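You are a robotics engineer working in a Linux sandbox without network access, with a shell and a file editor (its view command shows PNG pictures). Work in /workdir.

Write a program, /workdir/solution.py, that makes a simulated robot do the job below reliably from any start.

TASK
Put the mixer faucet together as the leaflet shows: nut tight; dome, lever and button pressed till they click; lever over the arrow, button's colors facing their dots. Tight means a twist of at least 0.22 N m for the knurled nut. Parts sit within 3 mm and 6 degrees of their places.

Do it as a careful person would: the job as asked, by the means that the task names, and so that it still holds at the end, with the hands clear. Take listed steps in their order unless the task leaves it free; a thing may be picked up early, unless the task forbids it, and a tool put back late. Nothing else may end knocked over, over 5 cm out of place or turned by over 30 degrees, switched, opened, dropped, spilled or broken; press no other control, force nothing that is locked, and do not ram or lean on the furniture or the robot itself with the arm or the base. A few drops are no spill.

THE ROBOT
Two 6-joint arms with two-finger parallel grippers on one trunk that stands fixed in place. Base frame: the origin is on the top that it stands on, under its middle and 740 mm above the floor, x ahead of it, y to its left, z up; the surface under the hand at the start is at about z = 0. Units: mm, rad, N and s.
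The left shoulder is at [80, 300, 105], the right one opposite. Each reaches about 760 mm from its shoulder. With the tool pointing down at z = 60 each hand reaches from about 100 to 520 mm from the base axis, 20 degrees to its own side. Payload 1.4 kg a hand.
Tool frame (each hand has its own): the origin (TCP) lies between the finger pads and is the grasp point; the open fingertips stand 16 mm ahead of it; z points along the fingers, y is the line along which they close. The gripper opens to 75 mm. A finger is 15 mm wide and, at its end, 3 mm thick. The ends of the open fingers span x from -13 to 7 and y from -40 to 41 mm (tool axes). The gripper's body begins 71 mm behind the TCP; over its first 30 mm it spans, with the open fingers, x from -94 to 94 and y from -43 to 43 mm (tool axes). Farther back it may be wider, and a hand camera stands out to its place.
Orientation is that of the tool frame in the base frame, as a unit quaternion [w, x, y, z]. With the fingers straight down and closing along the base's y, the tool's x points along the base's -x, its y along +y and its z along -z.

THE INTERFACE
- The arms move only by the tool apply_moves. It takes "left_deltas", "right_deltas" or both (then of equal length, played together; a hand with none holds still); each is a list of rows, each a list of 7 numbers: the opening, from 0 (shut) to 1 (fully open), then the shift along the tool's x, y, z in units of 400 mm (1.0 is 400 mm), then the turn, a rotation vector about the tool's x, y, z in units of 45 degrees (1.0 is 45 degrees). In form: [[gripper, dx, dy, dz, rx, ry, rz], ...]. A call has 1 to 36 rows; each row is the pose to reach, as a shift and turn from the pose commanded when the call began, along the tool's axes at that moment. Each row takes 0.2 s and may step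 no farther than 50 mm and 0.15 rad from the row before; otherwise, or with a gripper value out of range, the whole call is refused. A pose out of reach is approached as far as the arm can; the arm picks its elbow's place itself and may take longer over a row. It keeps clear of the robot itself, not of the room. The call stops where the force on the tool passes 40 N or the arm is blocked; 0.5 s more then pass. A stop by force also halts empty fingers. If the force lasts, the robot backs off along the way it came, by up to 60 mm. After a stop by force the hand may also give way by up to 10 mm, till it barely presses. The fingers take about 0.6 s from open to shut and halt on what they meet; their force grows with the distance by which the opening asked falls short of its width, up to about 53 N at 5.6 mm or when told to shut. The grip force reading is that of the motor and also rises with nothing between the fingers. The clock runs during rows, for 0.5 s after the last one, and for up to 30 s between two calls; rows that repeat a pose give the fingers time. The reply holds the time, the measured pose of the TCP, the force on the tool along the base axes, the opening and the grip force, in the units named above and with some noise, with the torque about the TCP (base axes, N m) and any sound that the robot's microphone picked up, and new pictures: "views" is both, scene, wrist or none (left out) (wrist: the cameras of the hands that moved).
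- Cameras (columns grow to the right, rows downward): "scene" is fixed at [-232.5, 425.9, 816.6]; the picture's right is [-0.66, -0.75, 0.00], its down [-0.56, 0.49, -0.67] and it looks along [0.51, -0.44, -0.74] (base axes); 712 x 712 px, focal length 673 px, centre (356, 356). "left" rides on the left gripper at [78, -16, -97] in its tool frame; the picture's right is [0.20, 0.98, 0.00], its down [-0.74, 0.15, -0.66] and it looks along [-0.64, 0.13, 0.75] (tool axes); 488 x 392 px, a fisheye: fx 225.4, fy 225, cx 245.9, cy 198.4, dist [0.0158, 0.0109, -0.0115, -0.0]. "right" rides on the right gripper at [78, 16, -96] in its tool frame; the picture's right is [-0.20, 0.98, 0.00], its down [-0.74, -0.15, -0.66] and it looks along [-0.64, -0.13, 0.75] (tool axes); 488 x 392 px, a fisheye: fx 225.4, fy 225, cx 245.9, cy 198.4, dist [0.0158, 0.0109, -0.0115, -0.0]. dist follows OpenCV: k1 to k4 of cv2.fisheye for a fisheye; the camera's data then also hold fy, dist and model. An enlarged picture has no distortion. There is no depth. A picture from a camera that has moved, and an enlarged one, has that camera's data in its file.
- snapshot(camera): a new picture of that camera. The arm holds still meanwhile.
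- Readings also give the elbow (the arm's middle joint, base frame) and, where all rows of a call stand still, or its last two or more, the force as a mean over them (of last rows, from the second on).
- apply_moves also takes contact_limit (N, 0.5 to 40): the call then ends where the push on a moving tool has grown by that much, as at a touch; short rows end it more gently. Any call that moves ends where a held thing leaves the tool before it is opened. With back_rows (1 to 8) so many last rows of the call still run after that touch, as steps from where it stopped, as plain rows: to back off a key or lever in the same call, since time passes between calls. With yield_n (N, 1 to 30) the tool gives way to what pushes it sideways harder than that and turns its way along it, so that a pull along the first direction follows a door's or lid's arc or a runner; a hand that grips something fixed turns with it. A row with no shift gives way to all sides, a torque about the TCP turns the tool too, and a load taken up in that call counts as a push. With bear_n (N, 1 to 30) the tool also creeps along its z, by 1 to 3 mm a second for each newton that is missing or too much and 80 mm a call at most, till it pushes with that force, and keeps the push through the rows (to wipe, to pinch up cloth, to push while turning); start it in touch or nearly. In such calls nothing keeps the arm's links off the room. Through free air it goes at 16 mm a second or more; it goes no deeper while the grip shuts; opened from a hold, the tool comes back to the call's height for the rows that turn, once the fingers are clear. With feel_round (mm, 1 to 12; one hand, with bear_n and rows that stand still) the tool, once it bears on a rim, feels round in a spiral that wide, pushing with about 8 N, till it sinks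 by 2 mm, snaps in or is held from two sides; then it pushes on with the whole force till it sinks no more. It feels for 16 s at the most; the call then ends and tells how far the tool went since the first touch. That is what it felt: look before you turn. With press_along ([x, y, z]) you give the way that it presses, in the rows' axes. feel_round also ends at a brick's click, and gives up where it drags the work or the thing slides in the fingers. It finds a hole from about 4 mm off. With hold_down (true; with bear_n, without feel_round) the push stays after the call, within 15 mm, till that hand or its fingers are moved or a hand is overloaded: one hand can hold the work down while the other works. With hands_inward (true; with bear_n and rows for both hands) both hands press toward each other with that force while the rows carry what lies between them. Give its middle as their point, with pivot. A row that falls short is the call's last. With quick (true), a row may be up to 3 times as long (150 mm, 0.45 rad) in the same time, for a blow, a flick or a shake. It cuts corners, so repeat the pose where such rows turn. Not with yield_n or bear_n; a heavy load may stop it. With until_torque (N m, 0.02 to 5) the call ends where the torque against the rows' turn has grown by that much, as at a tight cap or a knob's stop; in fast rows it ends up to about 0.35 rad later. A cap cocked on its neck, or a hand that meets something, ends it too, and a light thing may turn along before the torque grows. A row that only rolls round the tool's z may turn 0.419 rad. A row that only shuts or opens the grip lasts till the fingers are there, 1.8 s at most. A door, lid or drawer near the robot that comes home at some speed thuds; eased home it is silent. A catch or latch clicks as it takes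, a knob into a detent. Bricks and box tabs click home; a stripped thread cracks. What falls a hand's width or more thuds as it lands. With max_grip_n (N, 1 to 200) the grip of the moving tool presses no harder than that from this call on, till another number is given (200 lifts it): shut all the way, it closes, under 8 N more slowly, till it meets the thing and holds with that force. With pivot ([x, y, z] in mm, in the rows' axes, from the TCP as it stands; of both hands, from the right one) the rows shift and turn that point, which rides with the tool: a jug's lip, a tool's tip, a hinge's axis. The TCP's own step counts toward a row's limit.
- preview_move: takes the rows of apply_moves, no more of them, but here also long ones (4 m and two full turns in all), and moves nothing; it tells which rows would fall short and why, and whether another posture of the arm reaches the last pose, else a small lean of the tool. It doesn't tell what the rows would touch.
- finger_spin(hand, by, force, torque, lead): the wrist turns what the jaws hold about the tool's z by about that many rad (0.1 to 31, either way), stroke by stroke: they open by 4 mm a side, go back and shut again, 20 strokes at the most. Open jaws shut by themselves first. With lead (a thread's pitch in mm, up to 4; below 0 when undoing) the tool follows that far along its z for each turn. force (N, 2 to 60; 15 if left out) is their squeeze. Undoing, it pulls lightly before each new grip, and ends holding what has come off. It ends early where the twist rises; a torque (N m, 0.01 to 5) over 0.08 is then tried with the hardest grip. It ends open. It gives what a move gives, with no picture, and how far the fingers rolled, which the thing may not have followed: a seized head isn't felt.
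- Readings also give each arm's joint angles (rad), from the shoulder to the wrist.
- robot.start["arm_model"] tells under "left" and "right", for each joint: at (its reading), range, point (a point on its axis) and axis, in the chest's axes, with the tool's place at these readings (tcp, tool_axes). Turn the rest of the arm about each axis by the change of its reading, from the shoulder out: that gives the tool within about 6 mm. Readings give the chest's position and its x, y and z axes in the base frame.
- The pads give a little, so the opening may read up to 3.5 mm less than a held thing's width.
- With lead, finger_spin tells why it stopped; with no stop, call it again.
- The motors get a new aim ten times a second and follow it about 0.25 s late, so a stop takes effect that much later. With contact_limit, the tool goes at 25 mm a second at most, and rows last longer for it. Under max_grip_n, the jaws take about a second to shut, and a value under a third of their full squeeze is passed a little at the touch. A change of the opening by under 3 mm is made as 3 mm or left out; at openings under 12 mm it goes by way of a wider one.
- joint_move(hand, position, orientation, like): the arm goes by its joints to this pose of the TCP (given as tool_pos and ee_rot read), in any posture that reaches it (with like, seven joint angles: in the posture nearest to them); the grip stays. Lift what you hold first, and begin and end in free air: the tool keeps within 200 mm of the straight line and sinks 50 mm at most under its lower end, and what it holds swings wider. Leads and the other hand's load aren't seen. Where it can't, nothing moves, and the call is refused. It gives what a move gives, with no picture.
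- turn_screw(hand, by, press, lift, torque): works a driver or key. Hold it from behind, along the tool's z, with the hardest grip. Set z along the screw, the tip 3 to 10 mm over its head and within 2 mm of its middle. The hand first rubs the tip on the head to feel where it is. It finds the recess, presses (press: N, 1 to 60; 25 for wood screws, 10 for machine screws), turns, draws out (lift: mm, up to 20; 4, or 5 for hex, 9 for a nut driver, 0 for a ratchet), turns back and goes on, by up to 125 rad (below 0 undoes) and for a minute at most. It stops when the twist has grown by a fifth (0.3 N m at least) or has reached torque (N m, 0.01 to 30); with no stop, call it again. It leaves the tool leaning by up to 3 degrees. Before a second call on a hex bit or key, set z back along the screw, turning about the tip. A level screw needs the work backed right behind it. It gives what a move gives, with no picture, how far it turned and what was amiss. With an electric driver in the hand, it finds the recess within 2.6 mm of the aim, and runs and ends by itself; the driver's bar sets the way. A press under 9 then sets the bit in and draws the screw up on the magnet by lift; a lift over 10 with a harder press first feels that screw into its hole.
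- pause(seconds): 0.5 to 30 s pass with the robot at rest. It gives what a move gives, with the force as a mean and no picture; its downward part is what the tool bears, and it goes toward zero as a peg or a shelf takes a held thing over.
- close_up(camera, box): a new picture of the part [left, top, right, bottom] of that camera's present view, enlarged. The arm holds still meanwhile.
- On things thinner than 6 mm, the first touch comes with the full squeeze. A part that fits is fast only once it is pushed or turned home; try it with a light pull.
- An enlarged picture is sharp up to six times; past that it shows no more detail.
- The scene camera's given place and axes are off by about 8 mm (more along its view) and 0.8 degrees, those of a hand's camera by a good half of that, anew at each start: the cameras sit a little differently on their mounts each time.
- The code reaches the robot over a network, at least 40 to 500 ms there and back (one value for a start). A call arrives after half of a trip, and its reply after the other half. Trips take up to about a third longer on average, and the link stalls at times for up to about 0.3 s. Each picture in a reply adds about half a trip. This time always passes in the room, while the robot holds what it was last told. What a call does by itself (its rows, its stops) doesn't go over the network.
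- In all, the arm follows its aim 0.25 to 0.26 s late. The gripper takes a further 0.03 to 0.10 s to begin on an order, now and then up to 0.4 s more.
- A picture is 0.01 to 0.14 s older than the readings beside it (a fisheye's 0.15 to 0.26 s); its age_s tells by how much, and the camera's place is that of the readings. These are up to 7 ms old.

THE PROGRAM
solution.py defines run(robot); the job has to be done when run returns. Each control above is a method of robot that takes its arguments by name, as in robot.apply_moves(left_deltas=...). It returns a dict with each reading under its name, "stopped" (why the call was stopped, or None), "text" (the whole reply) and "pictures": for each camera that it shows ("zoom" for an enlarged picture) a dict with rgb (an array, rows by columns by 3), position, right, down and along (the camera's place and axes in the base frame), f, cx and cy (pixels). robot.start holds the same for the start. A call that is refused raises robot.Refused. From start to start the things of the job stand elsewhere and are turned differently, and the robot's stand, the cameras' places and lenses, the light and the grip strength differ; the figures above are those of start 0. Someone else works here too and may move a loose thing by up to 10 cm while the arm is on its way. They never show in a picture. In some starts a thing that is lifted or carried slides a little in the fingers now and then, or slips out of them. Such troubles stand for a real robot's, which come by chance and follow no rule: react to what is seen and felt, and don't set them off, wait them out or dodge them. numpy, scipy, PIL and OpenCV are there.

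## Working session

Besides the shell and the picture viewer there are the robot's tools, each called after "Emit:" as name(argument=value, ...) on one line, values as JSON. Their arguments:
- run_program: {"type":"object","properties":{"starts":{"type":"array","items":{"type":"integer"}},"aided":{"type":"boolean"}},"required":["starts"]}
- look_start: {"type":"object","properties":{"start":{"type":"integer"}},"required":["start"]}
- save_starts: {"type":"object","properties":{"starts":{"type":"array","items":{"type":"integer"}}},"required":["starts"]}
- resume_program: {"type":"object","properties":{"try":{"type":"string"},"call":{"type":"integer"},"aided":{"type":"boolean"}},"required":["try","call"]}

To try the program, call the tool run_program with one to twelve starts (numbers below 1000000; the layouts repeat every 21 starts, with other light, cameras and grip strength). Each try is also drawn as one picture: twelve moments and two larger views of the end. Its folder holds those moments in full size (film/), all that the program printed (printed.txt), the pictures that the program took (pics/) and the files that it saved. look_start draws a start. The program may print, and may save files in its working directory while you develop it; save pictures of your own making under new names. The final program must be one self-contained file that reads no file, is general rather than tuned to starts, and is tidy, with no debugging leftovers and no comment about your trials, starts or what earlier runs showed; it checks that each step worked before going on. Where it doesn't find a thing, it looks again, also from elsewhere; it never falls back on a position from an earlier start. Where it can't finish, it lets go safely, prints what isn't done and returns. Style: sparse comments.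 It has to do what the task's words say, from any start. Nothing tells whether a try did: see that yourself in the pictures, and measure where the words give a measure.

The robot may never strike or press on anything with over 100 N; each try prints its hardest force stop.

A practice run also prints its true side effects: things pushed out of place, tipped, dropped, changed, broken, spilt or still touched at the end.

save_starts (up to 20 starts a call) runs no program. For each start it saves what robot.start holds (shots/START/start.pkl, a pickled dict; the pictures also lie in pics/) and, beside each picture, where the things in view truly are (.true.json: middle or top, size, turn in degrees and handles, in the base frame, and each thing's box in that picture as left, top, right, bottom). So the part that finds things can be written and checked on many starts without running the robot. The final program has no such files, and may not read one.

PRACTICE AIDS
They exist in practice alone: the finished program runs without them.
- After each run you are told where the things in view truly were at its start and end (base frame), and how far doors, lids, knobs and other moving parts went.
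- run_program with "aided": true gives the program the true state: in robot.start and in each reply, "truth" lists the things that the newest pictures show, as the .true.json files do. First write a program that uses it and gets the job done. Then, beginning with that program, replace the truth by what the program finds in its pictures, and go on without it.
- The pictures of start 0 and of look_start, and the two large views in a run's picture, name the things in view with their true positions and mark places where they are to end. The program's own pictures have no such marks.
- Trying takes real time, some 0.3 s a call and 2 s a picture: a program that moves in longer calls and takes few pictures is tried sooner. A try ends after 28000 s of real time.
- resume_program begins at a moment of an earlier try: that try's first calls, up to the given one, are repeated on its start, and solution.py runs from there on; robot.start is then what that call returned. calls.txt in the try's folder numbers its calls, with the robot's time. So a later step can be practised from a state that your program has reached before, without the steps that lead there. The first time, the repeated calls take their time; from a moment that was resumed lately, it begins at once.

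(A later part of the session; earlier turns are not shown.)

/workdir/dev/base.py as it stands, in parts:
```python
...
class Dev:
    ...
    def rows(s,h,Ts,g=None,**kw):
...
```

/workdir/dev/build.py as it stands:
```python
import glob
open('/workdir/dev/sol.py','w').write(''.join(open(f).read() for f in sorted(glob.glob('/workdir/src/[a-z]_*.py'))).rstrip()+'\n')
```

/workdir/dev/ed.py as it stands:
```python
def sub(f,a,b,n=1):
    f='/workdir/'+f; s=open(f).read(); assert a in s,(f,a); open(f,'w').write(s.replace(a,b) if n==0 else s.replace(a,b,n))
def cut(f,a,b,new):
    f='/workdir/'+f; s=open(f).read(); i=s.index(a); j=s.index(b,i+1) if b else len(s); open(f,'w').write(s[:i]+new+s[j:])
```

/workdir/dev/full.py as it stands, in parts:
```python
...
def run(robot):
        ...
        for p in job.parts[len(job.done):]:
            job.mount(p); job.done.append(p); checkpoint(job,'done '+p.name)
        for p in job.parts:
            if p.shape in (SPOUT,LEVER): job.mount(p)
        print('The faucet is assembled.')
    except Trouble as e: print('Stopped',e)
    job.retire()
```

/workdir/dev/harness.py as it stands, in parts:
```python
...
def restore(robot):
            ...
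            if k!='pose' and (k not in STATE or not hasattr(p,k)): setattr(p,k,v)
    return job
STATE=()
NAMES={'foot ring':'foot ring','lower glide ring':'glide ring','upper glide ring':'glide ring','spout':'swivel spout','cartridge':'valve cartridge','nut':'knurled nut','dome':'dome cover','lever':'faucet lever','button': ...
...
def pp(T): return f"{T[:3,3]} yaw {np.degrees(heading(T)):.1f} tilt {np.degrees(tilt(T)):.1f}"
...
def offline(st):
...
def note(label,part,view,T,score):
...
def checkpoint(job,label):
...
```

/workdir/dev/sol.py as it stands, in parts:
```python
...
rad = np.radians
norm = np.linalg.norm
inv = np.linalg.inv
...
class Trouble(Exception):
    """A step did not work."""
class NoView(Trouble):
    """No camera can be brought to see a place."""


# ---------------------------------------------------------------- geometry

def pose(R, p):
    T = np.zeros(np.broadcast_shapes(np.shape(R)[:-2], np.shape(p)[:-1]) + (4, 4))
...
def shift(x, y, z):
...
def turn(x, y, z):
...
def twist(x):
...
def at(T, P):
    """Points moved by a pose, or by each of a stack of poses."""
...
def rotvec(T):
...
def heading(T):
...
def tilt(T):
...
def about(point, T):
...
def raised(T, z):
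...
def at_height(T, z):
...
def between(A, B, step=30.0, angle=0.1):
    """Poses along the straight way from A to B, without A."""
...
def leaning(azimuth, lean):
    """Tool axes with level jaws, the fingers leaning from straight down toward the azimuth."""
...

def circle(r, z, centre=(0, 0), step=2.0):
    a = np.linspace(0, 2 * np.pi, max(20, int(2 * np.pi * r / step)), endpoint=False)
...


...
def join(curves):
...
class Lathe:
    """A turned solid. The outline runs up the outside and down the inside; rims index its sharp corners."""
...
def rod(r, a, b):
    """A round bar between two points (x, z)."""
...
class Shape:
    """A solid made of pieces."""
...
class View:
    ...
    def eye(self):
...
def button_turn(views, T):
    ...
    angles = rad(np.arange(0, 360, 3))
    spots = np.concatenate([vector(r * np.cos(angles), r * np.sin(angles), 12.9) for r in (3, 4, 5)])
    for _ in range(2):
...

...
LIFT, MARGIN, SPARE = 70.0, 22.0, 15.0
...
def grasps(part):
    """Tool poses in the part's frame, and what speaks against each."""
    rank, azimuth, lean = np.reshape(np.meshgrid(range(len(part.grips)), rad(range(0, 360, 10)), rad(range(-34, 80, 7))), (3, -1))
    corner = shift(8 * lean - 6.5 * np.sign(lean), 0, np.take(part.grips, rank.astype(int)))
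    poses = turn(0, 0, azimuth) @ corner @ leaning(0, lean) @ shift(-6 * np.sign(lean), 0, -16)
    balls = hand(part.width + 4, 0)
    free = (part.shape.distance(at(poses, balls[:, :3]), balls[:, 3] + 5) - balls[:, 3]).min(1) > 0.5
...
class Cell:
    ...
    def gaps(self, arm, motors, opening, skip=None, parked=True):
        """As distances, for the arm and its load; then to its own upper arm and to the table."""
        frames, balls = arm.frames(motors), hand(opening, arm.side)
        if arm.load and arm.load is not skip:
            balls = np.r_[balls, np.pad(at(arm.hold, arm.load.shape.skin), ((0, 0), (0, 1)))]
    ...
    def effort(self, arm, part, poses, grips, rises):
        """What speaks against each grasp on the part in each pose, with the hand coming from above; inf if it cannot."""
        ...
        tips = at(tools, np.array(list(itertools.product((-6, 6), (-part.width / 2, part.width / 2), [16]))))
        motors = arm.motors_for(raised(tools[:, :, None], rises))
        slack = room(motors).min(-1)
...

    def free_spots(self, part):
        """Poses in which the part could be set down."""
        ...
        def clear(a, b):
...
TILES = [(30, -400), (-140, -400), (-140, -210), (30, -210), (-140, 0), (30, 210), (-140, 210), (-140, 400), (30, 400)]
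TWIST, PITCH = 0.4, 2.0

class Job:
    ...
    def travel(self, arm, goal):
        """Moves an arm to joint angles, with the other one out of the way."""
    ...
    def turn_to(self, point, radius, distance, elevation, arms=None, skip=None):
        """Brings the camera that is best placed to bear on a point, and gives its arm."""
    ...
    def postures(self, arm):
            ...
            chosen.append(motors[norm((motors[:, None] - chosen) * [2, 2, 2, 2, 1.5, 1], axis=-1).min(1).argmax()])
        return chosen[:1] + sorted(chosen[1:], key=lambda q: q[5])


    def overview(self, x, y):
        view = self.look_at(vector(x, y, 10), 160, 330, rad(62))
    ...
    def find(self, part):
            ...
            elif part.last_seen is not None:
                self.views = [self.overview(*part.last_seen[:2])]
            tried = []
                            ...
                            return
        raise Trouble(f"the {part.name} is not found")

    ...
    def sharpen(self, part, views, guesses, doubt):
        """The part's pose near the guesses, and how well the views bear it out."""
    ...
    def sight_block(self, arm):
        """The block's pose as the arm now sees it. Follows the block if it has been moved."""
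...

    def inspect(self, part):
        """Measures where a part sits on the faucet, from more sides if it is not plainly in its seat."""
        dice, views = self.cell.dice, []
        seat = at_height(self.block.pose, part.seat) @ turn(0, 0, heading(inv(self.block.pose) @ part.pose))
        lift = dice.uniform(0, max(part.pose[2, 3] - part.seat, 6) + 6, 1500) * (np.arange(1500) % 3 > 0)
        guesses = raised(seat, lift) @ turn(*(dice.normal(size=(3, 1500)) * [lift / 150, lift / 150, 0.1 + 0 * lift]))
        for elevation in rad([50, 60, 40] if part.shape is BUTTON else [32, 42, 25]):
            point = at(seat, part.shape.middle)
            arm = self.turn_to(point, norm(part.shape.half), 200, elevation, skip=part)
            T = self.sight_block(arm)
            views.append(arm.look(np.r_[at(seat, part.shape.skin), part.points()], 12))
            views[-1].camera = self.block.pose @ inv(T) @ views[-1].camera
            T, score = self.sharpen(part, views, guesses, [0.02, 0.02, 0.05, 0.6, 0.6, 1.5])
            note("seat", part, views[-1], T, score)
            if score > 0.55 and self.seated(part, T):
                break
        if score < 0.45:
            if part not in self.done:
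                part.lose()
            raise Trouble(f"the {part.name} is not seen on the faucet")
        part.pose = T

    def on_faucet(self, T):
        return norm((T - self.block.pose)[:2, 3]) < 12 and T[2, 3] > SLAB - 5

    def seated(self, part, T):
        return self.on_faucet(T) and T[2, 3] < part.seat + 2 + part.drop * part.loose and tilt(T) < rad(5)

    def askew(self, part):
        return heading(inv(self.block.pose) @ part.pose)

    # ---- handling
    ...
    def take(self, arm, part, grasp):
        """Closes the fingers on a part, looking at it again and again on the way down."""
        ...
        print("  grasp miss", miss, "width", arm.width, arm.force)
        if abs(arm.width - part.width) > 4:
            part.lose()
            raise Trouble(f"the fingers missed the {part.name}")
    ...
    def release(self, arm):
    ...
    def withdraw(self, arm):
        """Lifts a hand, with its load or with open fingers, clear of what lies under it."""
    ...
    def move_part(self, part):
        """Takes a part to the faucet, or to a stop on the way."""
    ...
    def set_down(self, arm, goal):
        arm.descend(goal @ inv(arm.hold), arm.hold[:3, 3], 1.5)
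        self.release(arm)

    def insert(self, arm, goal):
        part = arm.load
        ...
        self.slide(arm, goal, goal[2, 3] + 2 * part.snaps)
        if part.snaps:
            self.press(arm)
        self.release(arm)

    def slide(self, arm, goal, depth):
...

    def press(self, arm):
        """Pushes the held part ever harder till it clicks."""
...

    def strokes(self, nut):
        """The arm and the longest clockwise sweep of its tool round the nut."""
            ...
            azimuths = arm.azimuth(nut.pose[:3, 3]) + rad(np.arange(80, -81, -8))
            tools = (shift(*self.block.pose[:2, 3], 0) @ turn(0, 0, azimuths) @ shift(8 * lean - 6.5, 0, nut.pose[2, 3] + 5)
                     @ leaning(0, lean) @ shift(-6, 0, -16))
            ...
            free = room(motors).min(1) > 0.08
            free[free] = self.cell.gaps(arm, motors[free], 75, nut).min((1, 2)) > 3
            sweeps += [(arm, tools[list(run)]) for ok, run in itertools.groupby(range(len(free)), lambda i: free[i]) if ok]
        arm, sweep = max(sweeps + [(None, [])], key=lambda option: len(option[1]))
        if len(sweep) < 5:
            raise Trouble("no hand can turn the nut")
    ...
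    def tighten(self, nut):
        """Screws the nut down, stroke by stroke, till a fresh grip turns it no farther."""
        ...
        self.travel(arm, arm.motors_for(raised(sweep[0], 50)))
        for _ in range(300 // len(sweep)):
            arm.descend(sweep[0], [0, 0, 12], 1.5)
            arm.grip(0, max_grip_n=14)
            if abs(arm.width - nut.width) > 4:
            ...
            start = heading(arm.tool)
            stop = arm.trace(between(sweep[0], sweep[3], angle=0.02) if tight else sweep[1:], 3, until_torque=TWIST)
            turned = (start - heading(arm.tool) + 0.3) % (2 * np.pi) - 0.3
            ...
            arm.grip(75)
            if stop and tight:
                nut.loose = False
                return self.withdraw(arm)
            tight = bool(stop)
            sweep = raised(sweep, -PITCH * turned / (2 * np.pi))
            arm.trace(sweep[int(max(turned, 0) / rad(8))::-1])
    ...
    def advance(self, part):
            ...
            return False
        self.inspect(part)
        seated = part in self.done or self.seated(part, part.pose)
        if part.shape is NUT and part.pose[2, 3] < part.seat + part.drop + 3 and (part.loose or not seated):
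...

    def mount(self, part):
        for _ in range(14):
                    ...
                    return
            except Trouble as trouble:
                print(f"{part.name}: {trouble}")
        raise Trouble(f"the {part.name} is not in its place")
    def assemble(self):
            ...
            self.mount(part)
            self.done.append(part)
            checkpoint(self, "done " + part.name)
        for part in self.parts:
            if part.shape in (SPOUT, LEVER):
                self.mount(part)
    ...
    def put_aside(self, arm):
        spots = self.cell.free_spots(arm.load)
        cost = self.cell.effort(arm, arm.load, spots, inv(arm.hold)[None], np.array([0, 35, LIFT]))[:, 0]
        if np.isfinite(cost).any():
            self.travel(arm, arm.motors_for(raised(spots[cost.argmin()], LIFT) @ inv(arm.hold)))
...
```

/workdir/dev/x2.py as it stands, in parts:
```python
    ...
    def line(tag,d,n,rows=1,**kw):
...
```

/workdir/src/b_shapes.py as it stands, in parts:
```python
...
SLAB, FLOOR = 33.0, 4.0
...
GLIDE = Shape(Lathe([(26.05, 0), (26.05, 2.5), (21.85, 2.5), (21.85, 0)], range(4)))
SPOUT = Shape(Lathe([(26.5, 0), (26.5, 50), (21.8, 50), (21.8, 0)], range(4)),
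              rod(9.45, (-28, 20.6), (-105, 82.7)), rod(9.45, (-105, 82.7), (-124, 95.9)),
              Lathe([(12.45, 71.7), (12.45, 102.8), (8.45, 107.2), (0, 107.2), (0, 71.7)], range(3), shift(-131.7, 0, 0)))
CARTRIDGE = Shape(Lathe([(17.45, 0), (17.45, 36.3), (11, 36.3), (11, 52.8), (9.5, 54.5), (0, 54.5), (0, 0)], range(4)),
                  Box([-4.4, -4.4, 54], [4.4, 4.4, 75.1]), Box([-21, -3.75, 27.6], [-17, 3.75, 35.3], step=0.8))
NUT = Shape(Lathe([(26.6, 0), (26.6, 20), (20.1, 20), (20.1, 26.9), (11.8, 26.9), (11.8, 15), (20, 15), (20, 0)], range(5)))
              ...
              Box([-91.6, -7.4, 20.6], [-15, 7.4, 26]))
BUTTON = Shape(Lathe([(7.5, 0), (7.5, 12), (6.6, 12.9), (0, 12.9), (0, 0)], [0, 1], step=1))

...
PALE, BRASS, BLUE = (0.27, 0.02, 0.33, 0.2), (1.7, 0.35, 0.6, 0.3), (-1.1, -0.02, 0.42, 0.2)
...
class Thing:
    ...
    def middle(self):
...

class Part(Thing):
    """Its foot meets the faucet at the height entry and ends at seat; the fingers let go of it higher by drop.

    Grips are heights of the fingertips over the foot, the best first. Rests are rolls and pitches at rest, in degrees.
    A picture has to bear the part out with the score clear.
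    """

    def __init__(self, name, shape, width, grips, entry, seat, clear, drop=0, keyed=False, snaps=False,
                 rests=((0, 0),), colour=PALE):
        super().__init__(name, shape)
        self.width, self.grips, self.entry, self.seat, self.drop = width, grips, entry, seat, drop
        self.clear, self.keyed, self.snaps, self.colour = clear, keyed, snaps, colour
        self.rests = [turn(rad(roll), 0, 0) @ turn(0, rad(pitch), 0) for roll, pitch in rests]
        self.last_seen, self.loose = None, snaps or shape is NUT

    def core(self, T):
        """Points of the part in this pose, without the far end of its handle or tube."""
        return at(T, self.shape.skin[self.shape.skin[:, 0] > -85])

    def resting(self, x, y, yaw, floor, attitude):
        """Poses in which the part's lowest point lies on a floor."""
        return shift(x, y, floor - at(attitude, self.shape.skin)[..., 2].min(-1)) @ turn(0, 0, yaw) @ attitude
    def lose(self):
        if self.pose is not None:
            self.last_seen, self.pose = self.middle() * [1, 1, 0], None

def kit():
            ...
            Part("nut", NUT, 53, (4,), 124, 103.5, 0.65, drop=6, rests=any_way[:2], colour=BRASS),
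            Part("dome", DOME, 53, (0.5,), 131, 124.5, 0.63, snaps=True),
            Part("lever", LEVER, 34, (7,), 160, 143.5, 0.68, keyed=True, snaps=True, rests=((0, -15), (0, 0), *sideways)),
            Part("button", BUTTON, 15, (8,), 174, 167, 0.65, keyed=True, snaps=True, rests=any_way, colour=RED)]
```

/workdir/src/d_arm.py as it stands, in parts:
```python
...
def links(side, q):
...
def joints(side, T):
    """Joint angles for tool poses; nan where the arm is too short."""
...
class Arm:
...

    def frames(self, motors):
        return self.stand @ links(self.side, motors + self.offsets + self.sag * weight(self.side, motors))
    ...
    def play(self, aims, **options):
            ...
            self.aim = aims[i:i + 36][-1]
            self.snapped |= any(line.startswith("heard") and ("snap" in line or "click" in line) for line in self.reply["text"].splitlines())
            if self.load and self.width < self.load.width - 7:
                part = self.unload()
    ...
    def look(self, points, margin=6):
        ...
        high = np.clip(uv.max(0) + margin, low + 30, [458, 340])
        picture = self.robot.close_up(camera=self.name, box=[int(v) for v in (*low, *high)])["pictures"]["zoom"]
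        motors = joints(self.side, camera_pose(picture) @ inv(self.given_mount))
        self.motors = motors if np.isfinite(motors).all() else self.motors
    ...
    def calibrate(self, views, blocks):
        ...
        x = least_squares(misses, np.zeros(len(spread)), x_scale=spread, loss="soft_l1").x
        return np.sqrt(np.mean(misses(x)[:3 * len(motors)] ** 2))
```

View /workdir/m_spout.png

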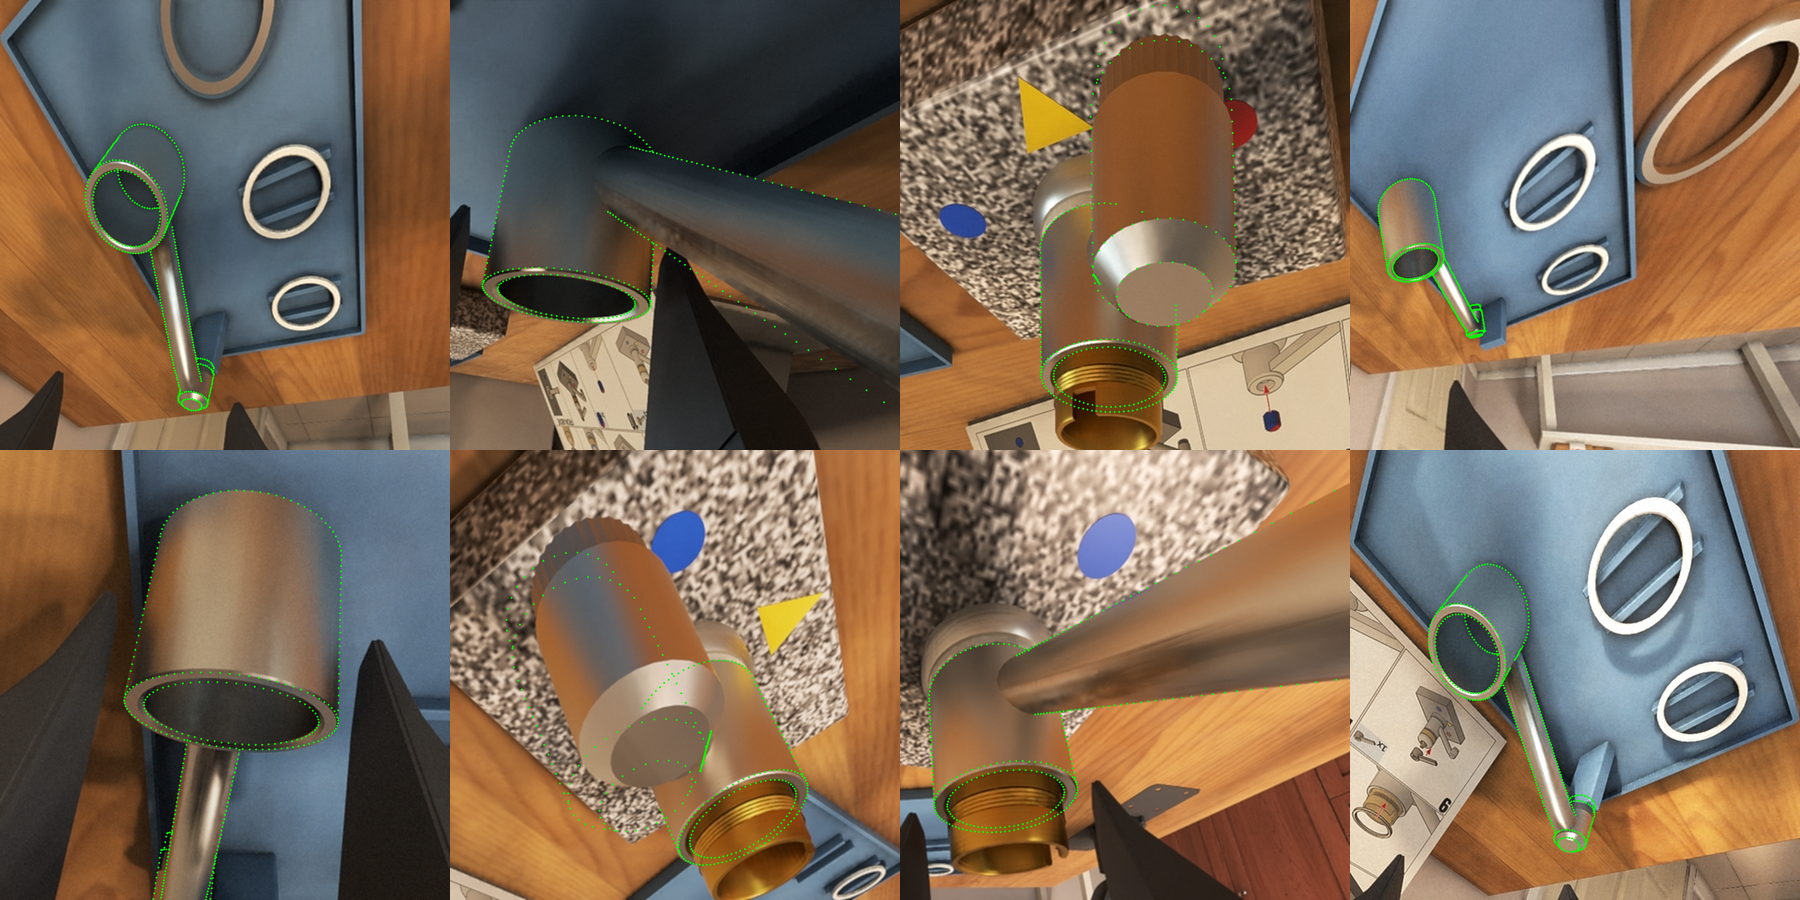

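View /workdir/m_button.png

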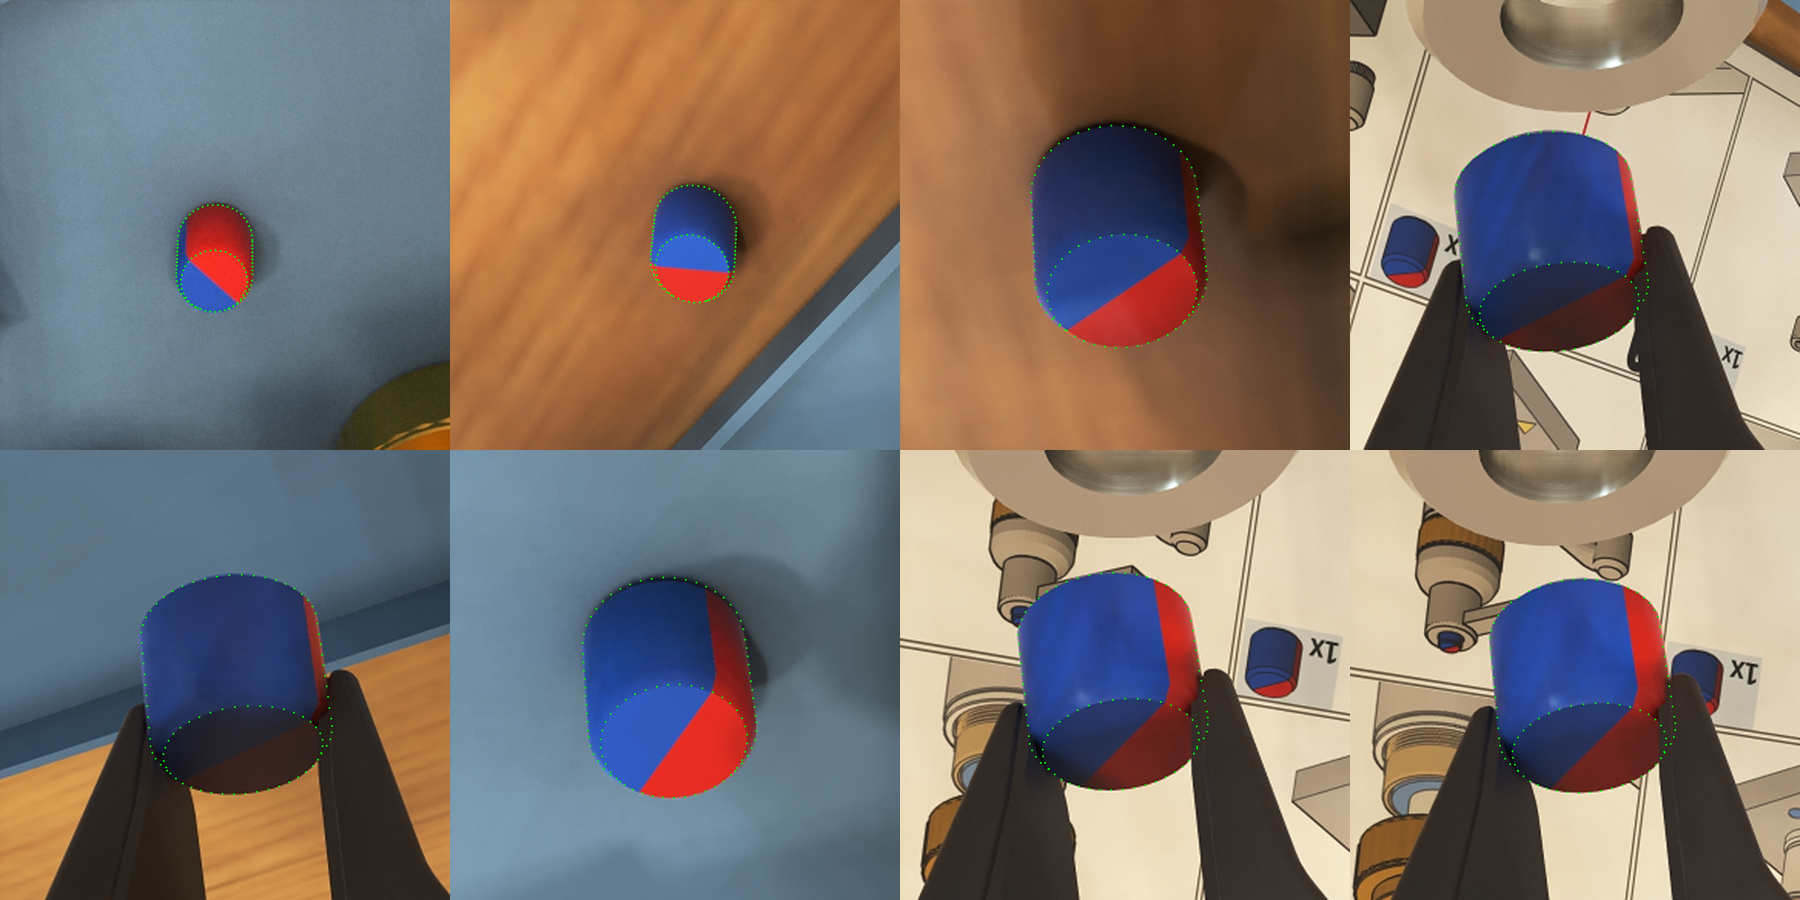

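```bash
cd /workdir; grep -n -B4 -A3 "slipped out\|left the tool" runs/*/log.txt | cut -c1-190 | head -120; echo; grep -h "moved in hand" runs/0[23]*/log.txt | python3 -c "
import sys,re,numpy as np
for l in sys.stdin:
    v=np.array(re.findall(r'-?\d+\.?\d*',l),float)
    if len(v)==6 and (np.linalg.norm(v[:3])>3.5 or np.linalg.norm(v[3:])>4): print(l.strip())
"
```

```text
runs/030_start14/log.txt-200-  stroke 21.5 None [0.09, 0.03, 0.3] 53.0
runs/030_start14/log.txt-201-   [497] stopped in row 6 (left hand): the torque grew by the amount asked; the commanded pose is now the measured one
runs/030_start14/log.txt-202-  stroke 14.9 stopped in row 6 (left hand): the torque grew by the amount asked; the commanded pose is now the measured one [0.03, 0.0, -0.07] 52.7
runs/030_start14/log.txt-203-  stroke 21.6 None [0.01, -0.02, 0.26] 53.7
runs/030_start14/log.txt:204:   [507] stopped in row 17 (left hand): the held thing left the tool; the commanded pose is now the measured one
runs/030_start14/log.txt:205:  stroke 62.9 stopped in row 17 (left hand): the held thing left the tool; the commanded pose is now the measured one [0.0, 0.01, -0.02] 14.6
runs/030_start14/log.txt-206-   [514] stopped in row 14 (left hand): the torque grew by the amount asked; the commanded pose is now the measured one
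runs/030_start14/log.txt-207-  stroke 12.2 stopped in row 14 (left hand): the torque grew by the amount asked; the commanded pose is now the measured one [-0.01, 0.01, -0.07] 52.0
runs/030_start14/log.txt-208-  seat #57 nut: [ -0.77  -0.18 104.67] yaw 50.2 tilt 0.7 score 0.68
--
runs/030_start14/log.txt-212-  pre #58 dome: [  54.83 -401.78    3.96] yaw 6.9 tilt 0.3 score 0.75
runs/030_start14/log.txt-213-  pre #59 dome: [  55.   -402.1     3.75] yaw 6.9 tilt 0.3 score 0.79
runs/030_start14/log.txt-214-  pre #60 dome: [  54.97 -402.42    3.84] yaw 6.9 tilt 0.1 score 0.85
runs/030_start14/log.txt-215-  grasp miss [-0.01  0.59  0.56] width 55.4 [-0.4  0.4  2.3]
runs/030_start14/log.txt:216:dome: the dome slipped out
runs/030_start14/log.txt-217-  tray [  8.86 309.02   0.02] yaw 17.4 tilt 0.0 ['[ 10. 311.   0.] yaw 17.0 tilt 0.0']
runs/030_start14/log.txt-218-  tray [  58.01 -247.05    0.14] yaw 5.7 tilt 0.1 ['[  13. -295.    0.] yaw -3.0 tilt 0.0']
runs/030_start14/log.txt-219-  find #61 dome: [ 166.6  -395.92    5.09] yaw -14.7 tilt 14.0 score 0.75

moved in hand [ 4.55 -1.78  0.47] [-4.43 -9.55 -4.83]
```

```bash
cd /workdir; cp -r src dev/src_ctx6; cd dev; cat > e1.py <<'E'
from ed import *
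A,B,C,D,E,F=['src/'+f for f in ('a_geometry.py','b_shapes.py','c_vision.py','d_arm.py','e_cell.py','f_job.py')]
sub(A,'''    """No camera can be brought to see a place."""
''','''    """No camera can be brought to see a place."""


class Missing(Exception):
    """A part is nowhere to be found."""
''')
sub(A,'''def circle(r, z''','''def fingertips(azimuth, lean, ahead, height):
    """Leaning tool poses with the fingertips' lowest corner at this height and this far ahead of the z axis."""
    return turn(0, 0, azimuth) @ shift(ahead, 0, height) @ leaning(0, lean) @ shift(-6 * np.sign(lean), 0, -16)


def circle(r, z''')
cut(B,'SPOUT = Shape','CARTRIDGE = Shape','''OUTLET = -130.5
SPOUT = Shape(Lathe([(26.5, 0), (26.5, 50), (21.8, 50), (21.8, 0)], range(4)),
              rod(9.45, (-28, 20.3), (-105, 82.7)), rod(9.45, (-105, 82.7), (-124, 94.7)),
              Lathe([(12, 71.7), (12, 77.5), (12.6, 77.5), (12.6, 102), (8.45, 106), (0, 106), (0, 71.7)], [0, 2, 3, 4],
                    shift(OUTLET, 0, 0)))
''')
cut(B,'BUTTON = Shape','\nRIM =','''BUTTON = Shape(Lathe([(7.55, 0), (7.55, 11), (6.6, 12.45), (0, 12.45), (0, 0)], [0, 2], step=1))
''')
cut(B,'class Part(Thing)','    def resting','''class Part(Thing):
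    """Its foot meets the faucet at the height entry and ends at seat; the fingers let go of it higher by drop.

    Grips are heights of the fingertips over the foot, the best first. Rests are rolls and pitches at rest, in degrees.
    A picture has to bear the part out with the score clear. A part that snaps on is pressed with the fingers span apart.
    """

    def __init__(self, name, shape, width, grips, entry, seat, clear, drop=0, keyed=False, span=None,
                 rests=((0, 0),), colour=PALE):
        super().__init__(name, shape)
        self.width, self.grips, self.grip_x, self.entry, self.seat, self.drop = width, grips, 0, entry, seat, drop
        self.clear, self.keyed, self.span, self.colour = clear, keyed, span, colour
        self.rests = [turn(rad(roll), 0, 0) @ turn(0, rad(pitch), 0) for roll, pitch in rests]
        self.snaps = span is not None
        self.last_seen, self.loose = None, self.snaps or shape is NUT

    def core(self, T):
        """Points of the part in this pose, near where it is gripped."""
        return at(T, self.shape.skin[abs(self.shape.skin[:, 0] - self.grip_x) < 85])

''')
sub(B,'self.last_seen, self.pose = self.middle() * [1, 1, 0], None','self.last_seen, self.pose = self.pose, None')
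sub(B,'0.63, snaps=True','0.63, span=29')
sub(B,'0.68, keyed=True, snaps=True','0.68, keyed=True, span=20')
sub(B,'0.65, keyed=True, snaps=True','0.68, keyed=True, span=0')
sub(C,'12.9) for r in','12.45) for r in')

sub(D,'''            self.snapped |= any(line.startswith("heard") and ("snap" in line or "click" in line) for line in self.reply["text"].splitlines())
''','''            self.listen(self.reply)
''')
sub(D,'''    def frames(self, motors):''','''    def listen(self, reply):
        self.snapped |= any(line.startswith("heard") and ("snap" in line or "click" in line) for line in reply["text"].splitlines())

    def frames(self, motors):''')
sub(D,'''        picture = self.robot.close_up(camera=self.name, box=[int(v) for v in (*low, *high)])["pictures"]["zoom"]
''','''        reply = self.robot.close_up(camera=self.name, box=[int(v) for v in (*low, *high)])
        self.listen(reply)
        picture = reply["pictures"]["zoom"]
''')
sub(D,'''        return np.sqrt(np.mean(misses(x)[:3 * len(motors)] ** 2))

''','''        return np.sqrt(np.mean(misses(x)[:3 * len(motors)] ** 2))
''')

cut(E,'    corner = shift(8','    balls = hand(part.width + 4','''    poses = shift(part.grip_x, 0, 0) @ fingertips(azimuth, lean, 8 * lean - 6.5 * np.sign(lean), np.take(part.grips, rank.astype(int)))
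''')
sub(E,'''        """As distances, for the arm and its load; then to its own upper arm and to the table."""
        frames, balls = arm.frames(motors), hand(opening, arm.side)
''','''        """As distances, for the arm and its load; then to its own upper arm and to the table. The fingers close on skip."""
        frames, balls = arm.frames(motors), hand(opening, arm.side)
        if skip:
            closed = hand(skip.width, arm.side)
            balls = np.r_[balls, closed[closed[:, 2] > -40]]
''')
sub(E,'''    def free_spots(self''','''    def choose(self, part, poses, grips, dislike):
        """The arm and grasp that suit the part in all these poses, or None."""
        costs = [self.effort(arm, part, poses, grips, np.array([0, 35, LIFT])).max(0) + dislike
                 + norm(arm.base - part.pose[:3, 3]) / 200 + self.dice.uniform(0, 0.2, len(grips)) for arm in self.arms]
        index, grip = np.unravel_index(np.argmin(costs), np.shape(costs))
        return (self.arms[index], grips[grip]) if np.isfinite(costs).any() else None

    def free_spots(self''')

sub(F,'TWIST, PITCH = 0.4, 2.0','TWIST, PITCH = 0.35, 2.0')
sub(F,'''key=lambda q: q[5])


''','''key=lambda q: q[5])

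''')
sub(F,'self.views = [self.overview(*part.last_seen[:2])]','self.views = [self.overview(*at(part.last_seen, part.shape.middle)[:2])]')
sub(F,'''        raise Trouble(f"the {part.name} is not found")''','''            if part.last_seen is not None and self.inspect(part):
                return
        raise Missing(f"the {part.name} is not found")''')
cut(F,'    def inspect(self','    def askew','''    def inspect(self, part):
        """Measures where a part sits on the faucet, from more sides if it is not plainly in its seat; False if it is not there."""
        dice, views, results = self.cell.dice, [], []
        last = part.last_seen if part.pose is None else part.pose
        seat = at_height(self.block.pose, part.seat) @ turn(0, 0, heading(inv(self.block.pose) @ last))
        highest = np.clip(last[2, 3], part.seat + 6, part.entry) + 6 - part.seat
        lift = dice.uniform(0, highest, 1500) * (np.arange(1500) % 3 > 0)
        guesses = raised(seat, lift) @ turn(*(dice.normal(size=(3, 1500)) * [0.015 + lift / 150, 0.015 + lift / 150, 0.1 + 0 * lift]))
        size = norm(part.shape.half)
        for elevation in rad([50, 60, 40] if part.shape is BUTTON else [32, 42, 25]):
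            arm = self.turn_to(at(seat, part.shape.middle), size, 170 + size, elevation, skip=part)
            T = self.sight_block(arm)
            views.append(arm.look(np.r_[at(seat, part.shape.skin), at(raised(seat, highest), part.shape.skin)], 12))
            views[-1].camera = self.block.pose @ inv(T) @ views[-1].camera
            T, score = self.sharpen(part, views, guesses, [0.025, 0.025, 0.05, 0.6, 0.6, 1.5])
            note("seat", part, views[-1], T, score)
            if score > 0.47 and T[2, 3] > part.seat - 2:
                results.append(T)
                if score > 0.57 and self.seated(part, T):
                    break
        if results:
            part.pose = results[-1]
        return bool(results)

    def on_faucet(self, T):
        return norm((T - self.block.pose)[:2, 3]) < 12 and T[2, 3] > SLAB - 5

    def seated(self, part, T):
        return self.on_faucet(T) and T[2, 3] < part.seat + 2 + (part.drop + 2) * part.loose and tilt(T) < rad(5 + 3 * part.loose)

''')
sub(F,'''        if abs(arm.width - part.width) > 4:
            part.lose()''','''        if not -4 < arm.width - part.width < 1.8:
            part.lose()''')
sub(F,'''        if part.snaps:
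            self.press(arm)
        self.release(arm)
''','''        self.release(arm)
        part.loose &= not (part.snaps and arm.snapped)
''')
cut(F,'    def press(self','    def strokes','''    def press(self, part):
        """Pushes on the part's top with the fingertips, ever harder, and gives whether it clicks."""
        azimuth, lean = np.reshape(np.meshgrid(rad(range(0, 360, 10)), rad(range(6, 42, 7))), (2, -1))
        tips = fingertips(azimuth, lean, 0, part.shape.middle[2] + part.shape.half[2])
        choice = self.cell.choose(part, part.pose[None], raised(tips, 3), ((lean - rad(13)) / rad(15)) ** 2)
        if not choice:
            raise Trouble(f"no hand can press the {part.name}")
        arm, T = choice[0], part.pose @ raised(choice[1], -3)
        arm.opening, arm.snapped = part.span, False
        self.travel(arm, arm.motors_for(raised(T, 35)))
        T = shift(*(at(self.sight_block(arm), T[:3, 3]) - at(self.block.pose, T[:3, 3]))[:2], 0) @ T
        arm.descend(raised(T, 2.5), [6, 0, 16], 0.6)
        for force in range(3, 52, 4):
            stop = arm.trace(T, force)
            print("  push", force, at(arm.tool, [6, 0, 16]), np.degrees(rotvec(arm.tool @ inv(T))), arm.force, arm.width)
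            if stop or arm.snapped or arm.force[2] > 32:
                break
        arm.trace(T)
        self.withdraw(arm)
        part.loose = not arm.snapped
        return arm.snapped

    def swivel(self, part):
        """Turns a part on the faucet toward the arrow."""
        for angle in -self.askew(part) * np.array([1, 0.5, 0.25]):
            choice = self.cell.choose(part, part.pose @ turn(0, 0, np.linspace(0, angle, 7)), *grasps(part))
            if choice:
                break
        else:
            raise Trouble(f"no hand can turn the {part.name}")
        arm, grasp = choice
        self.take(arm, part, grasp)
        arc = about(self.block.pose[:3, 3], turn(0, 0, np.linspace(0, angle, 12))) @ arm.tool
        arm.creep(arc)
        arm.creep(arc[-1])
        self.release(arm)

''')
cut(F,'            tools = (shift(*self.block','            motors = arm.motors_for(raised(tools','''            tools = shift(*self.block.pose[:2, 3], 0) @ fingertips(azimuths, lean, 8 * lean - 6.5, nut.pose[2, 3] + 5)
''')
sub(F,'''            free[free] = self.cell.gaps(arm, motors[free], 75, nut).min((1, 2)) > 3''','''            free[free] = self.cell.gaps(arm, motors[free, 1:], 75, nut).min((1, 2)) > 3''')
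sub(F,'if len(sweep) < 5:','if len(sweep) < 6:')
sub(F,'range(300 // len(sweep))','range(4 + 200 // (len(sweep) - 1))')
sub(F,'max_grip_n=14','max_grip_n=19')
sub(F,'between(sweep[0], sweep[3], angle=0.02)','between(sweep[0], sweep[5], angle=0.025)')
sub(F,'''            if stop and tight:
                nut.loose = False
                return self.withdraw(arm)
            tight = bool(stop)
''','''            if stop and "torque" not in stop:
                raise Trouble(f"the {arm.name} hand stopped: {stop}")
            if stop and tight:
                nut.loose = False
                return self.withdraw(arm)
            tight = bool(stop)
''')
cut(F,'        self.inspect(part)\n        seated','    def mount','''        if not self.inspect(part):
            if part not in self.done:
                part.lose()
            raise Trouble(f"the {part.name} is not seen on the faucet")
        seated = part in self.done or self.seated(part, part.pose)
        if part.shape is NUT and part.pose[2, 3] < part.seat + part.drop + 4 and (part.loose or not seated):
            self.tighten(part)
        elif not seated:
            self.move_part(part)
        elif part.keyed and part.shape is not CARTRIDGE and abs(self.askew(part)) > rad(3.5):
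            self.swivel(part)
        elif not part.loose:
            return True
        elif not self.press(part):
            print(f"The {part.name} does not click.")
            self.move_part(part)
        return False

''')
sub(F,'''            self.done.append(part)
''','''            self.done.append(part)
            if part.shape is SPOUT:  # from now on, fingers on its collar would also grip the nut
                part.grip_x, part.width, part.grips = OUTLET, 25, (88, 94)
''')
sub(F,'''        spots = self.cell.free_spots(arm.load)
        cost = self.cell.effort(arm, arm.load, spots, inv(arm.hold)[None], np.array([0, 35, LIFT]))[:, 0]
''','''        spots = raised(self.cell.free_spots(arm.load)[:, None], np.array([0, 4, 8])).reshape(-1, 4, 4)
        cost = self.cell.effort(arm, arm.load, spots, inv(arm.hold)[None], np.array([0, 35, LIFT]))[:, 0] + spots[:, 2, 3]
''')
sub(F,'except Trouble as trouble:\n        print(f"Stopped','except (Trouble, Missing) as trouble:\n        print(f"Stopped')
sub('dev/full.py',"except Trouble as e","except (Trouble,Missing) as e")
sub('dev/full.py',"checkpoint(job,'done '+p.name)","checkpoint(job,'done '+p.name)\n            if p.shape is SPOUT: p.grip_x,p.width,p.grips=OUTLET,25,(88,94)")
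sub('dev/harness.py',"    return job\nSTATE=()","    for p in job.done:\n        if p.shape is SPOUT: p.grip_x,p.width,p.grips=OUTLET,25,(88,94)\n    return job\nSTATE=()")
E
python3 e1.py && python3 build.py && python3 -c "import sol" && grep -n "opening == 0" -B3 -A8 sol.py; cat p1.py
```

```text
1372-
1373-    def withdraw(self, arm):
1374-        """Lifts a hand, with its load or with open fingers, clear of what lies under it."""
1375:        if not arm.load and arm.opening == 0:
1376-            arm.grip(arm.width + 12)
1377-        low = (arm.carried if arm.load else arm.tool @ shift(0, 0, 16))[:3, 3]
1378-        near = norm((low - self.block.pose[:3, 3])[:2]) < 60
1379-        height = (self.top() + 25 if near else LIFT + 15) - low[2]
1380-        if height > 5:
1381-            arm.rise(height)
1382-
1383-    def check_hold(self, arm):
from harness import *
for st in map(int,sys.argv[1:]):
    job=offline(st); c=job.cell; top=121; print('start',st)
    for p in job.parts:
        if p.pose is None: continue
        yaws=rad(np.arange(-90,91,15) if p.name=='spout' else [0] if p.keyed else np.arange(0,360,15))
        tg=shift(0,0,p.seat+p.drop)@turn(0,0,yaws); pen=(abs(yaws)>.01)*(1+abs(yaws)/2)*p.keyed
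        o=''
        for k in range(3):
            t=time.time()
            try: arm,g,T=c.plan(p,tg,pen,top+15-p.seat-p.drop)
            except Trouble as e: o+=str(e); break
            lean=np.degrees(np.arcsin(-g[2,0])); az=lambda M:np.degrees(np.arctan2(-M[0,1],M[1,1]))
            o+=f" | {arm.name[0]} cost {c.cost:.1f} lean {lean:.0f} h {at(g,[0,0,16])[2]:.0f} az {az(p.pose@g):.0f}->{az(T@g):.0f} at {T[:3,3].round()} yaw {np.degrees(heading(T)):.0f} ({time.time()-t:.1f}s)"
            p.pose=T
            if T[2,3]>30: break
        print(f'  {p.name:17}',o); p.pose=shift(0,0,p.seat); top=max(top,p.seat+2*p.shape.half[2]) if p.name!='spout' else top
```

```bash
cd /workdir/dev; python3 - <<'E'
from ed import *
sub('src/f_job.py','''        arm.trace(T)
        self.withdraw(arm)
''','''        arm.trace(T)
        arm.rise(35)
''')
E
python3 build.py; cat > k1.py <<'E'
"""kinematic dry run: ideal robot, vision replaced by belief"""
from harness import *
import io, contextlib, traceback
class Ideal:
    class Refused(Exception): pass
    def __init__(s,job): s.job=job; s.t=0; s.turn=0; s.truth=None
    def apply_moves(s,left_deltas=None,right_deltas=None,**o):
        arm=s.job.arms[left_deltas is None]; rows=np.array(left_deltas or right_deltas); s.t+=.2*len(rows)+.8
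        P=twist(np.c_[rows[:,4:]*np.pi/4,rows[:,1:4]*400].T); D=inv(np.r_[np.eye(4)[None],P[:-1]])@P
        assert norm(D[:,:3,3],axis=1).max()<50 and norm(rotvec(D),axis=1).max()<.15,(norm(D[:,:3,3],axis=1).max(),norm(rotvec(D),axis=1).max())
        T=links(arm.side,arm.aim)[-1]@P[-1]; q=joints(arm.side,T); stop=None
        w=rows[-1,0]*75
        if w==0 and getattr(s,'part',None): w=s.part.width-1
        if 'until_torque' in o:
            s.turn+=.14*len(rows)
            if s.turn>19: stop='the torque grew'
        n=arm.name
        return {n+'_joint angles':np.insert(q,2,0),n+'_tool_pos':T[:3,3],n+'_grip_width':w,n+'_ft_force':[0,0,0],n+'_wrist_torque':[0,0,0],'text':'heard: snap' if s.pressing else '','stopped':stop}
def dry(st,verbose=False,spin=0):
    job=offline(st); r=job.robot=Ideal(job); r.pressing=False; job.block=job.cell.block
    for a in job.arms: a.robot=r; a.look=lambda *a,**k:None
    for p in job.parts:
        if p.pose is None: p.pose=p.resting(-120,100,0,0,p.rests[0])
    sol.note=lambda *a:None; sol.checkpoint=lambda *a:None
    job.sight_block=lambda arm:job.block.pose
    job.sharpen=lambda part,views,g,d:(np.reshape(g,(-1,4,4))[0],.8)
    job.check_hold=lambda arm:0
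    def inspect(part):
        size=norm(part.shape.half); job.turn_to(part.middle(),size,170+size,rad(32),skip=part)
        part.pose=at_height(job.block.pose,part.seat+(part.drop if part.loose else 0))@turn(0,0,heading(part.pose))
        if spin and part in job.done and not getattr(part,'spun',0): part.spun=1; part.pose=part.pose@turn(0,0,spin)
        return True
    job.inspect=inspect; job.find_block=job.calibrate=lambda:None; job.find=lambda p:None
    adv=job.advance; pr=job.press; ch=job.cell.choose
    def advance(p): r.part=p; return adv(p)
    def press(p):
        r.pressing=True
        try: return pr(p)
        finally: r.pressing=False
    def choose(part,*a):
        c=ch(part,*a)
        print('choose',part.name,c and (c[0].name,np.degrees(np.arcsin(-c[1][2,0])).round(),at(c[1],[0,0,16]).round())); return c
    job.advance=advance; job.press=press; job.cell.choose=choose
    out=io.StringIO(); t=time.time()
    with contextlib.redirect_stdout(out):
        try: job.assemble(); job.retire(); print('OK')
        except Exception: print(traceback.format_exc())
    print('start',st,'sim',round(r.t),'cpu',round(time.time()-t))
    print('\n'.join('   '+l for l in out.getvalue().splitlines() if verbose or not l.startswith(('  grasp','  trim','  settle','    ','  push','  stroke'))),flush=True)
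if __name__=='__main__':
    for st in sys.argv[1:]: dry(int(st),spin=.2)
E
OMP_NUM_THREADS=1 python3 k1.py 0 14
```

```text
start 0 sim 687 cpu 21
   foot ring right 1.8 [ 0.  0. 45.] yaw -45.0 tilt 0.0 lean 43.0
   lower glide ring left 1.7 [ 0.   0.  56.5] yaw -60.0 tilt 0.0 lean 22.0
   spout left 2.8 [ 0.  0. 48.] yaw -30.0 tilt 0.0 lean 29.0
   choose spout ('left', np.float64(22.0), array([ 2., -1., 16.]))
   upper glide ring left 2.3 [  0.   0. 107.] yaw -45.0 tilt 0.0 lean 15.0
   cartridge right 2.1 [ 0.  0. 85.] yaw 0.0 tilt 0.0 lean 29.0
   nut right 1.3 [  0.    0.  109.5] yaw 45.0 tilt 0.0 lean 29.0
   dome right 3.1 [  0.    0.  124.5] yaw 90.0 tilt 0.0 lean 22.0
   choose dome ('right', np.float64(27.0), array([ 5., -3., 24.]))
   lever right 3.2 [ -95.   -120.      4.39] yaw -20.0 tilt 15.0 lean 15.0
   lever right 1.1 [  0.    0.  143.5] yaw 0.0 tilt 0.0 lean 29.0
   choose lever ('right', np.float64(34.0), array([ 4.,  3., 37.]))
   button right 3.1 [  0.   0. 167.] yaw 0.0 tilt 0.0 lean 29.0
   choose button ('right', np.float64(34.0), array([ 3.,  4., 19.]))
   choose spout ('right', np.float64(29.0), array([-128.,    2.,   97.]))
   choose lever ('right', np.float64(29.0), array([ 2.,  1., 10.]))
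   OK
start 14 sim 479 cpu 33
   foot ring left 6.8 [ 0.  0. 45.] yaw 180.0 tilt 0.0 lean -20.0
   lower glide ring left 1.7 [ 0.   0.  56.5] yaw -45.0 tilt 0.0 lean 22.0
   spout left 3.8 [ 0.  0. 48.] yaw 90.0 tilt 0.0 lean 29.0
   choose spout ('left', np.float64(15.0), array([ 1., -1., 16.]))
   upper glide ring left 2.0 [  0.   0. 107.] yaw -45.0 tilt 0.0 lean 22.0
   cartridge right 4.5 [ -95. -120.    0.] yaw -40.0 tilt 0.0 lean 22.0
   cartridge left 2.1 [ 0.  0. 85.] yaw 0.0 tilt 0.0 lean 29.0
   nut right 1.4 [  0.    0.  109.5] yaw 45.0 tilt 0.0 lean 29.0
   dome: no hand can move the dome
   dome: no hand can move the dome
   dome: no hand can move the dome
   dome: no hand can move the dome
   dome: no hand can move the dome
   dome: no hand can move the dome
   dome: no hand can move the dome
   dome: no hand can move the dome
   dome: no hand can move the dome
   dome: no hand can move the dome
   dome: no hand can move the dome
   dome: no hand can move the dome
   dome: no hand can move the dome
   dome: no hand can move the dome
   Traceback (most recent call last):
     File "/workdir/dev/k1.py", line 46, in dry
     File "/workdir/dev/sol.py", line 1590, in assemble
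     File "/workdir/dev/sol.py", line 1580, in mount
   sol.Trouble: the dome is not in its place
   
```

```bash
cd /workdir/dev; cat > p7.py <<'E'
from harness import *
job=offline(14); c=job.cell
for p in c.parts[:6]: p.pose=shift(0,0,p.seat); job.done.append(p)
p=c.parts[6]; print(pp(p.pose),[at(inv(t.pose),p.middle()) for t in c.trays])
g,d=grasps(p)
for arm in job.arms:
    e=c.effort(arm,p,p.pose[None],g,np.array([0,12,35,70]))[0]
    for i in np.argsort(e)[:8]: print(arm.name,e[i],np.degrees(np.arcsin(-g[i,2,0])).round(),np.degrees(np.arctan2(-(p.pose@g[i])[0,1],(p.pose@g[i])[1,1])).round())
arm=job.arms[1]
for az in (-90,-60,-30,0,30,60,90):
  for lean in (1,15):
    T=shift(*p.pose[:3,3])@fingertips(rad(az),rad(lean),8*rad(lean)-6.5,.5); q=arm.motors_for(raised(T,np.array([0,70])))
    print(az,lean,room(q),c.gaps(arm,q,68,p).min(0).round(1))
E
python3 p7.py
```

```text
[  55. -402.    4.] yaw 135.0 tilt 0.0 [array([-165.43, -695.  ,   13.  ]), array([  47.54, -104.66,   13.  ])]
left inf -34.0 135.0
left inf -27.0 135.0
left inf -20.0 135.0
left inf -13.0 135.0
left inf -6.0 135.0
left inf 1.0 135.0
left inf 8.0 135.0
left inf 15.0 135.0
right inf -34.0 135.0
right inf -27.0 135.0
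right inf -20.0 135.0
right inf -13.0 135.0
right inf -6.0 135.0
right inf 1.0 135.0
right inf 8.0 135.0
right inf 15.0 135.0
-90 1 [0.61 0.34] [30.  30.  30.  30.  30.  30.  30.  30.  30.  -0.9 30.  30.  30.  30.  30.  30.  30.  30.  58.9 30.  12.5]
-90 15 [0.53 0.33] [30.  30.  30.  30.  30.  30.  30.  30.  30.  -0.8 30.  30.  30.  30.  30.  30.  30.  30.  81.4 30.  12.3]
-60 1 [0.6  0.33] [30.  30.  30.  30.  30.  30.  30.  30.  30.  -0.6 30.  30.  30.  30.  30.  30.  30.  30.  46.9 30.  12.5]
-60 15 [0.75 0.47] [30.  30.  30.  30.  30.  30.  30.  30.  30.  -1.4 30.  30.  30.  30.  30.  30.  30.  30.  63.1 30.  12.3]
-30 1 [0.59 0.33] [30.  30.  30.  30.  30.  30.  30.  30.  30.  -1.5 30.  30.  30.  30.  30.  30.  30.  30.  58.3 30.  12.5]
-30 15 [0.85 0.57] [30.  30.  30.  30.  30.  30.  30.  30.  30.  -1.7 30.  30.  30.  30.  30.  30.  30.  30.  67.6 30.  12.3]
0 1 [0.59 0.32] [ 4.1 30.  30.  30.  30.  30.  30.  30.  30.  -1.2 30.  30.  30.  30.  30.  30.  30.  30.  95.  30.  12.5]
0 15 [0.88 0.6 ] [27.2 30.  30.  30.  30.  30.  30.  30.  30.  -1.3 30.  30.  30.  30.  30.  30.  30.  30.  95.  30.  12.3]
30 1 [0.59 0.33] [19.9 30.  30.  30.  30.  30.  30.  30.  30.  -1.9 30.  30.  30.  30.  30.  30.  30.  30.  98.7 30.  12.5]
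30 15 [0.84 0.56] [30.  30.  30.  30.  30.  30.  30.  30.  30.  -1.4 30.  30.  30.  30.  30.  30.  30.  30.  89.5 30.  12.3]
60 1 [0.61 0.34] [ 9.5 30.  30.  30.  30.  30.  30.  30.  30.  -2.  30.  30.  30.  30.  30.  30.  30.  30.  64.1 30.  12.5]
60 15 [0.72 0.45] [30.  30.  30.  30.  30.  30.  30.  30.  30.  -1.3 30.  30.  30.  30.  30.  30.  30.  30.  43.  30.  12.3]
90 1 [0.57 0.34] [26.6 30.  30.  30.  30.  30.  30.  30.  30.  -0.9 30.  30.  30.  30.  30.  30.  30.  30.  44.6 30.  12.4]
90 15 [0.43 0.3 ] [30.  30.  30.  30.  30.  30.  30.  30.  30.  -1.  30.  30.  30.  30.  30.  30.  30.  30.  20.2 30.  12.3]
```

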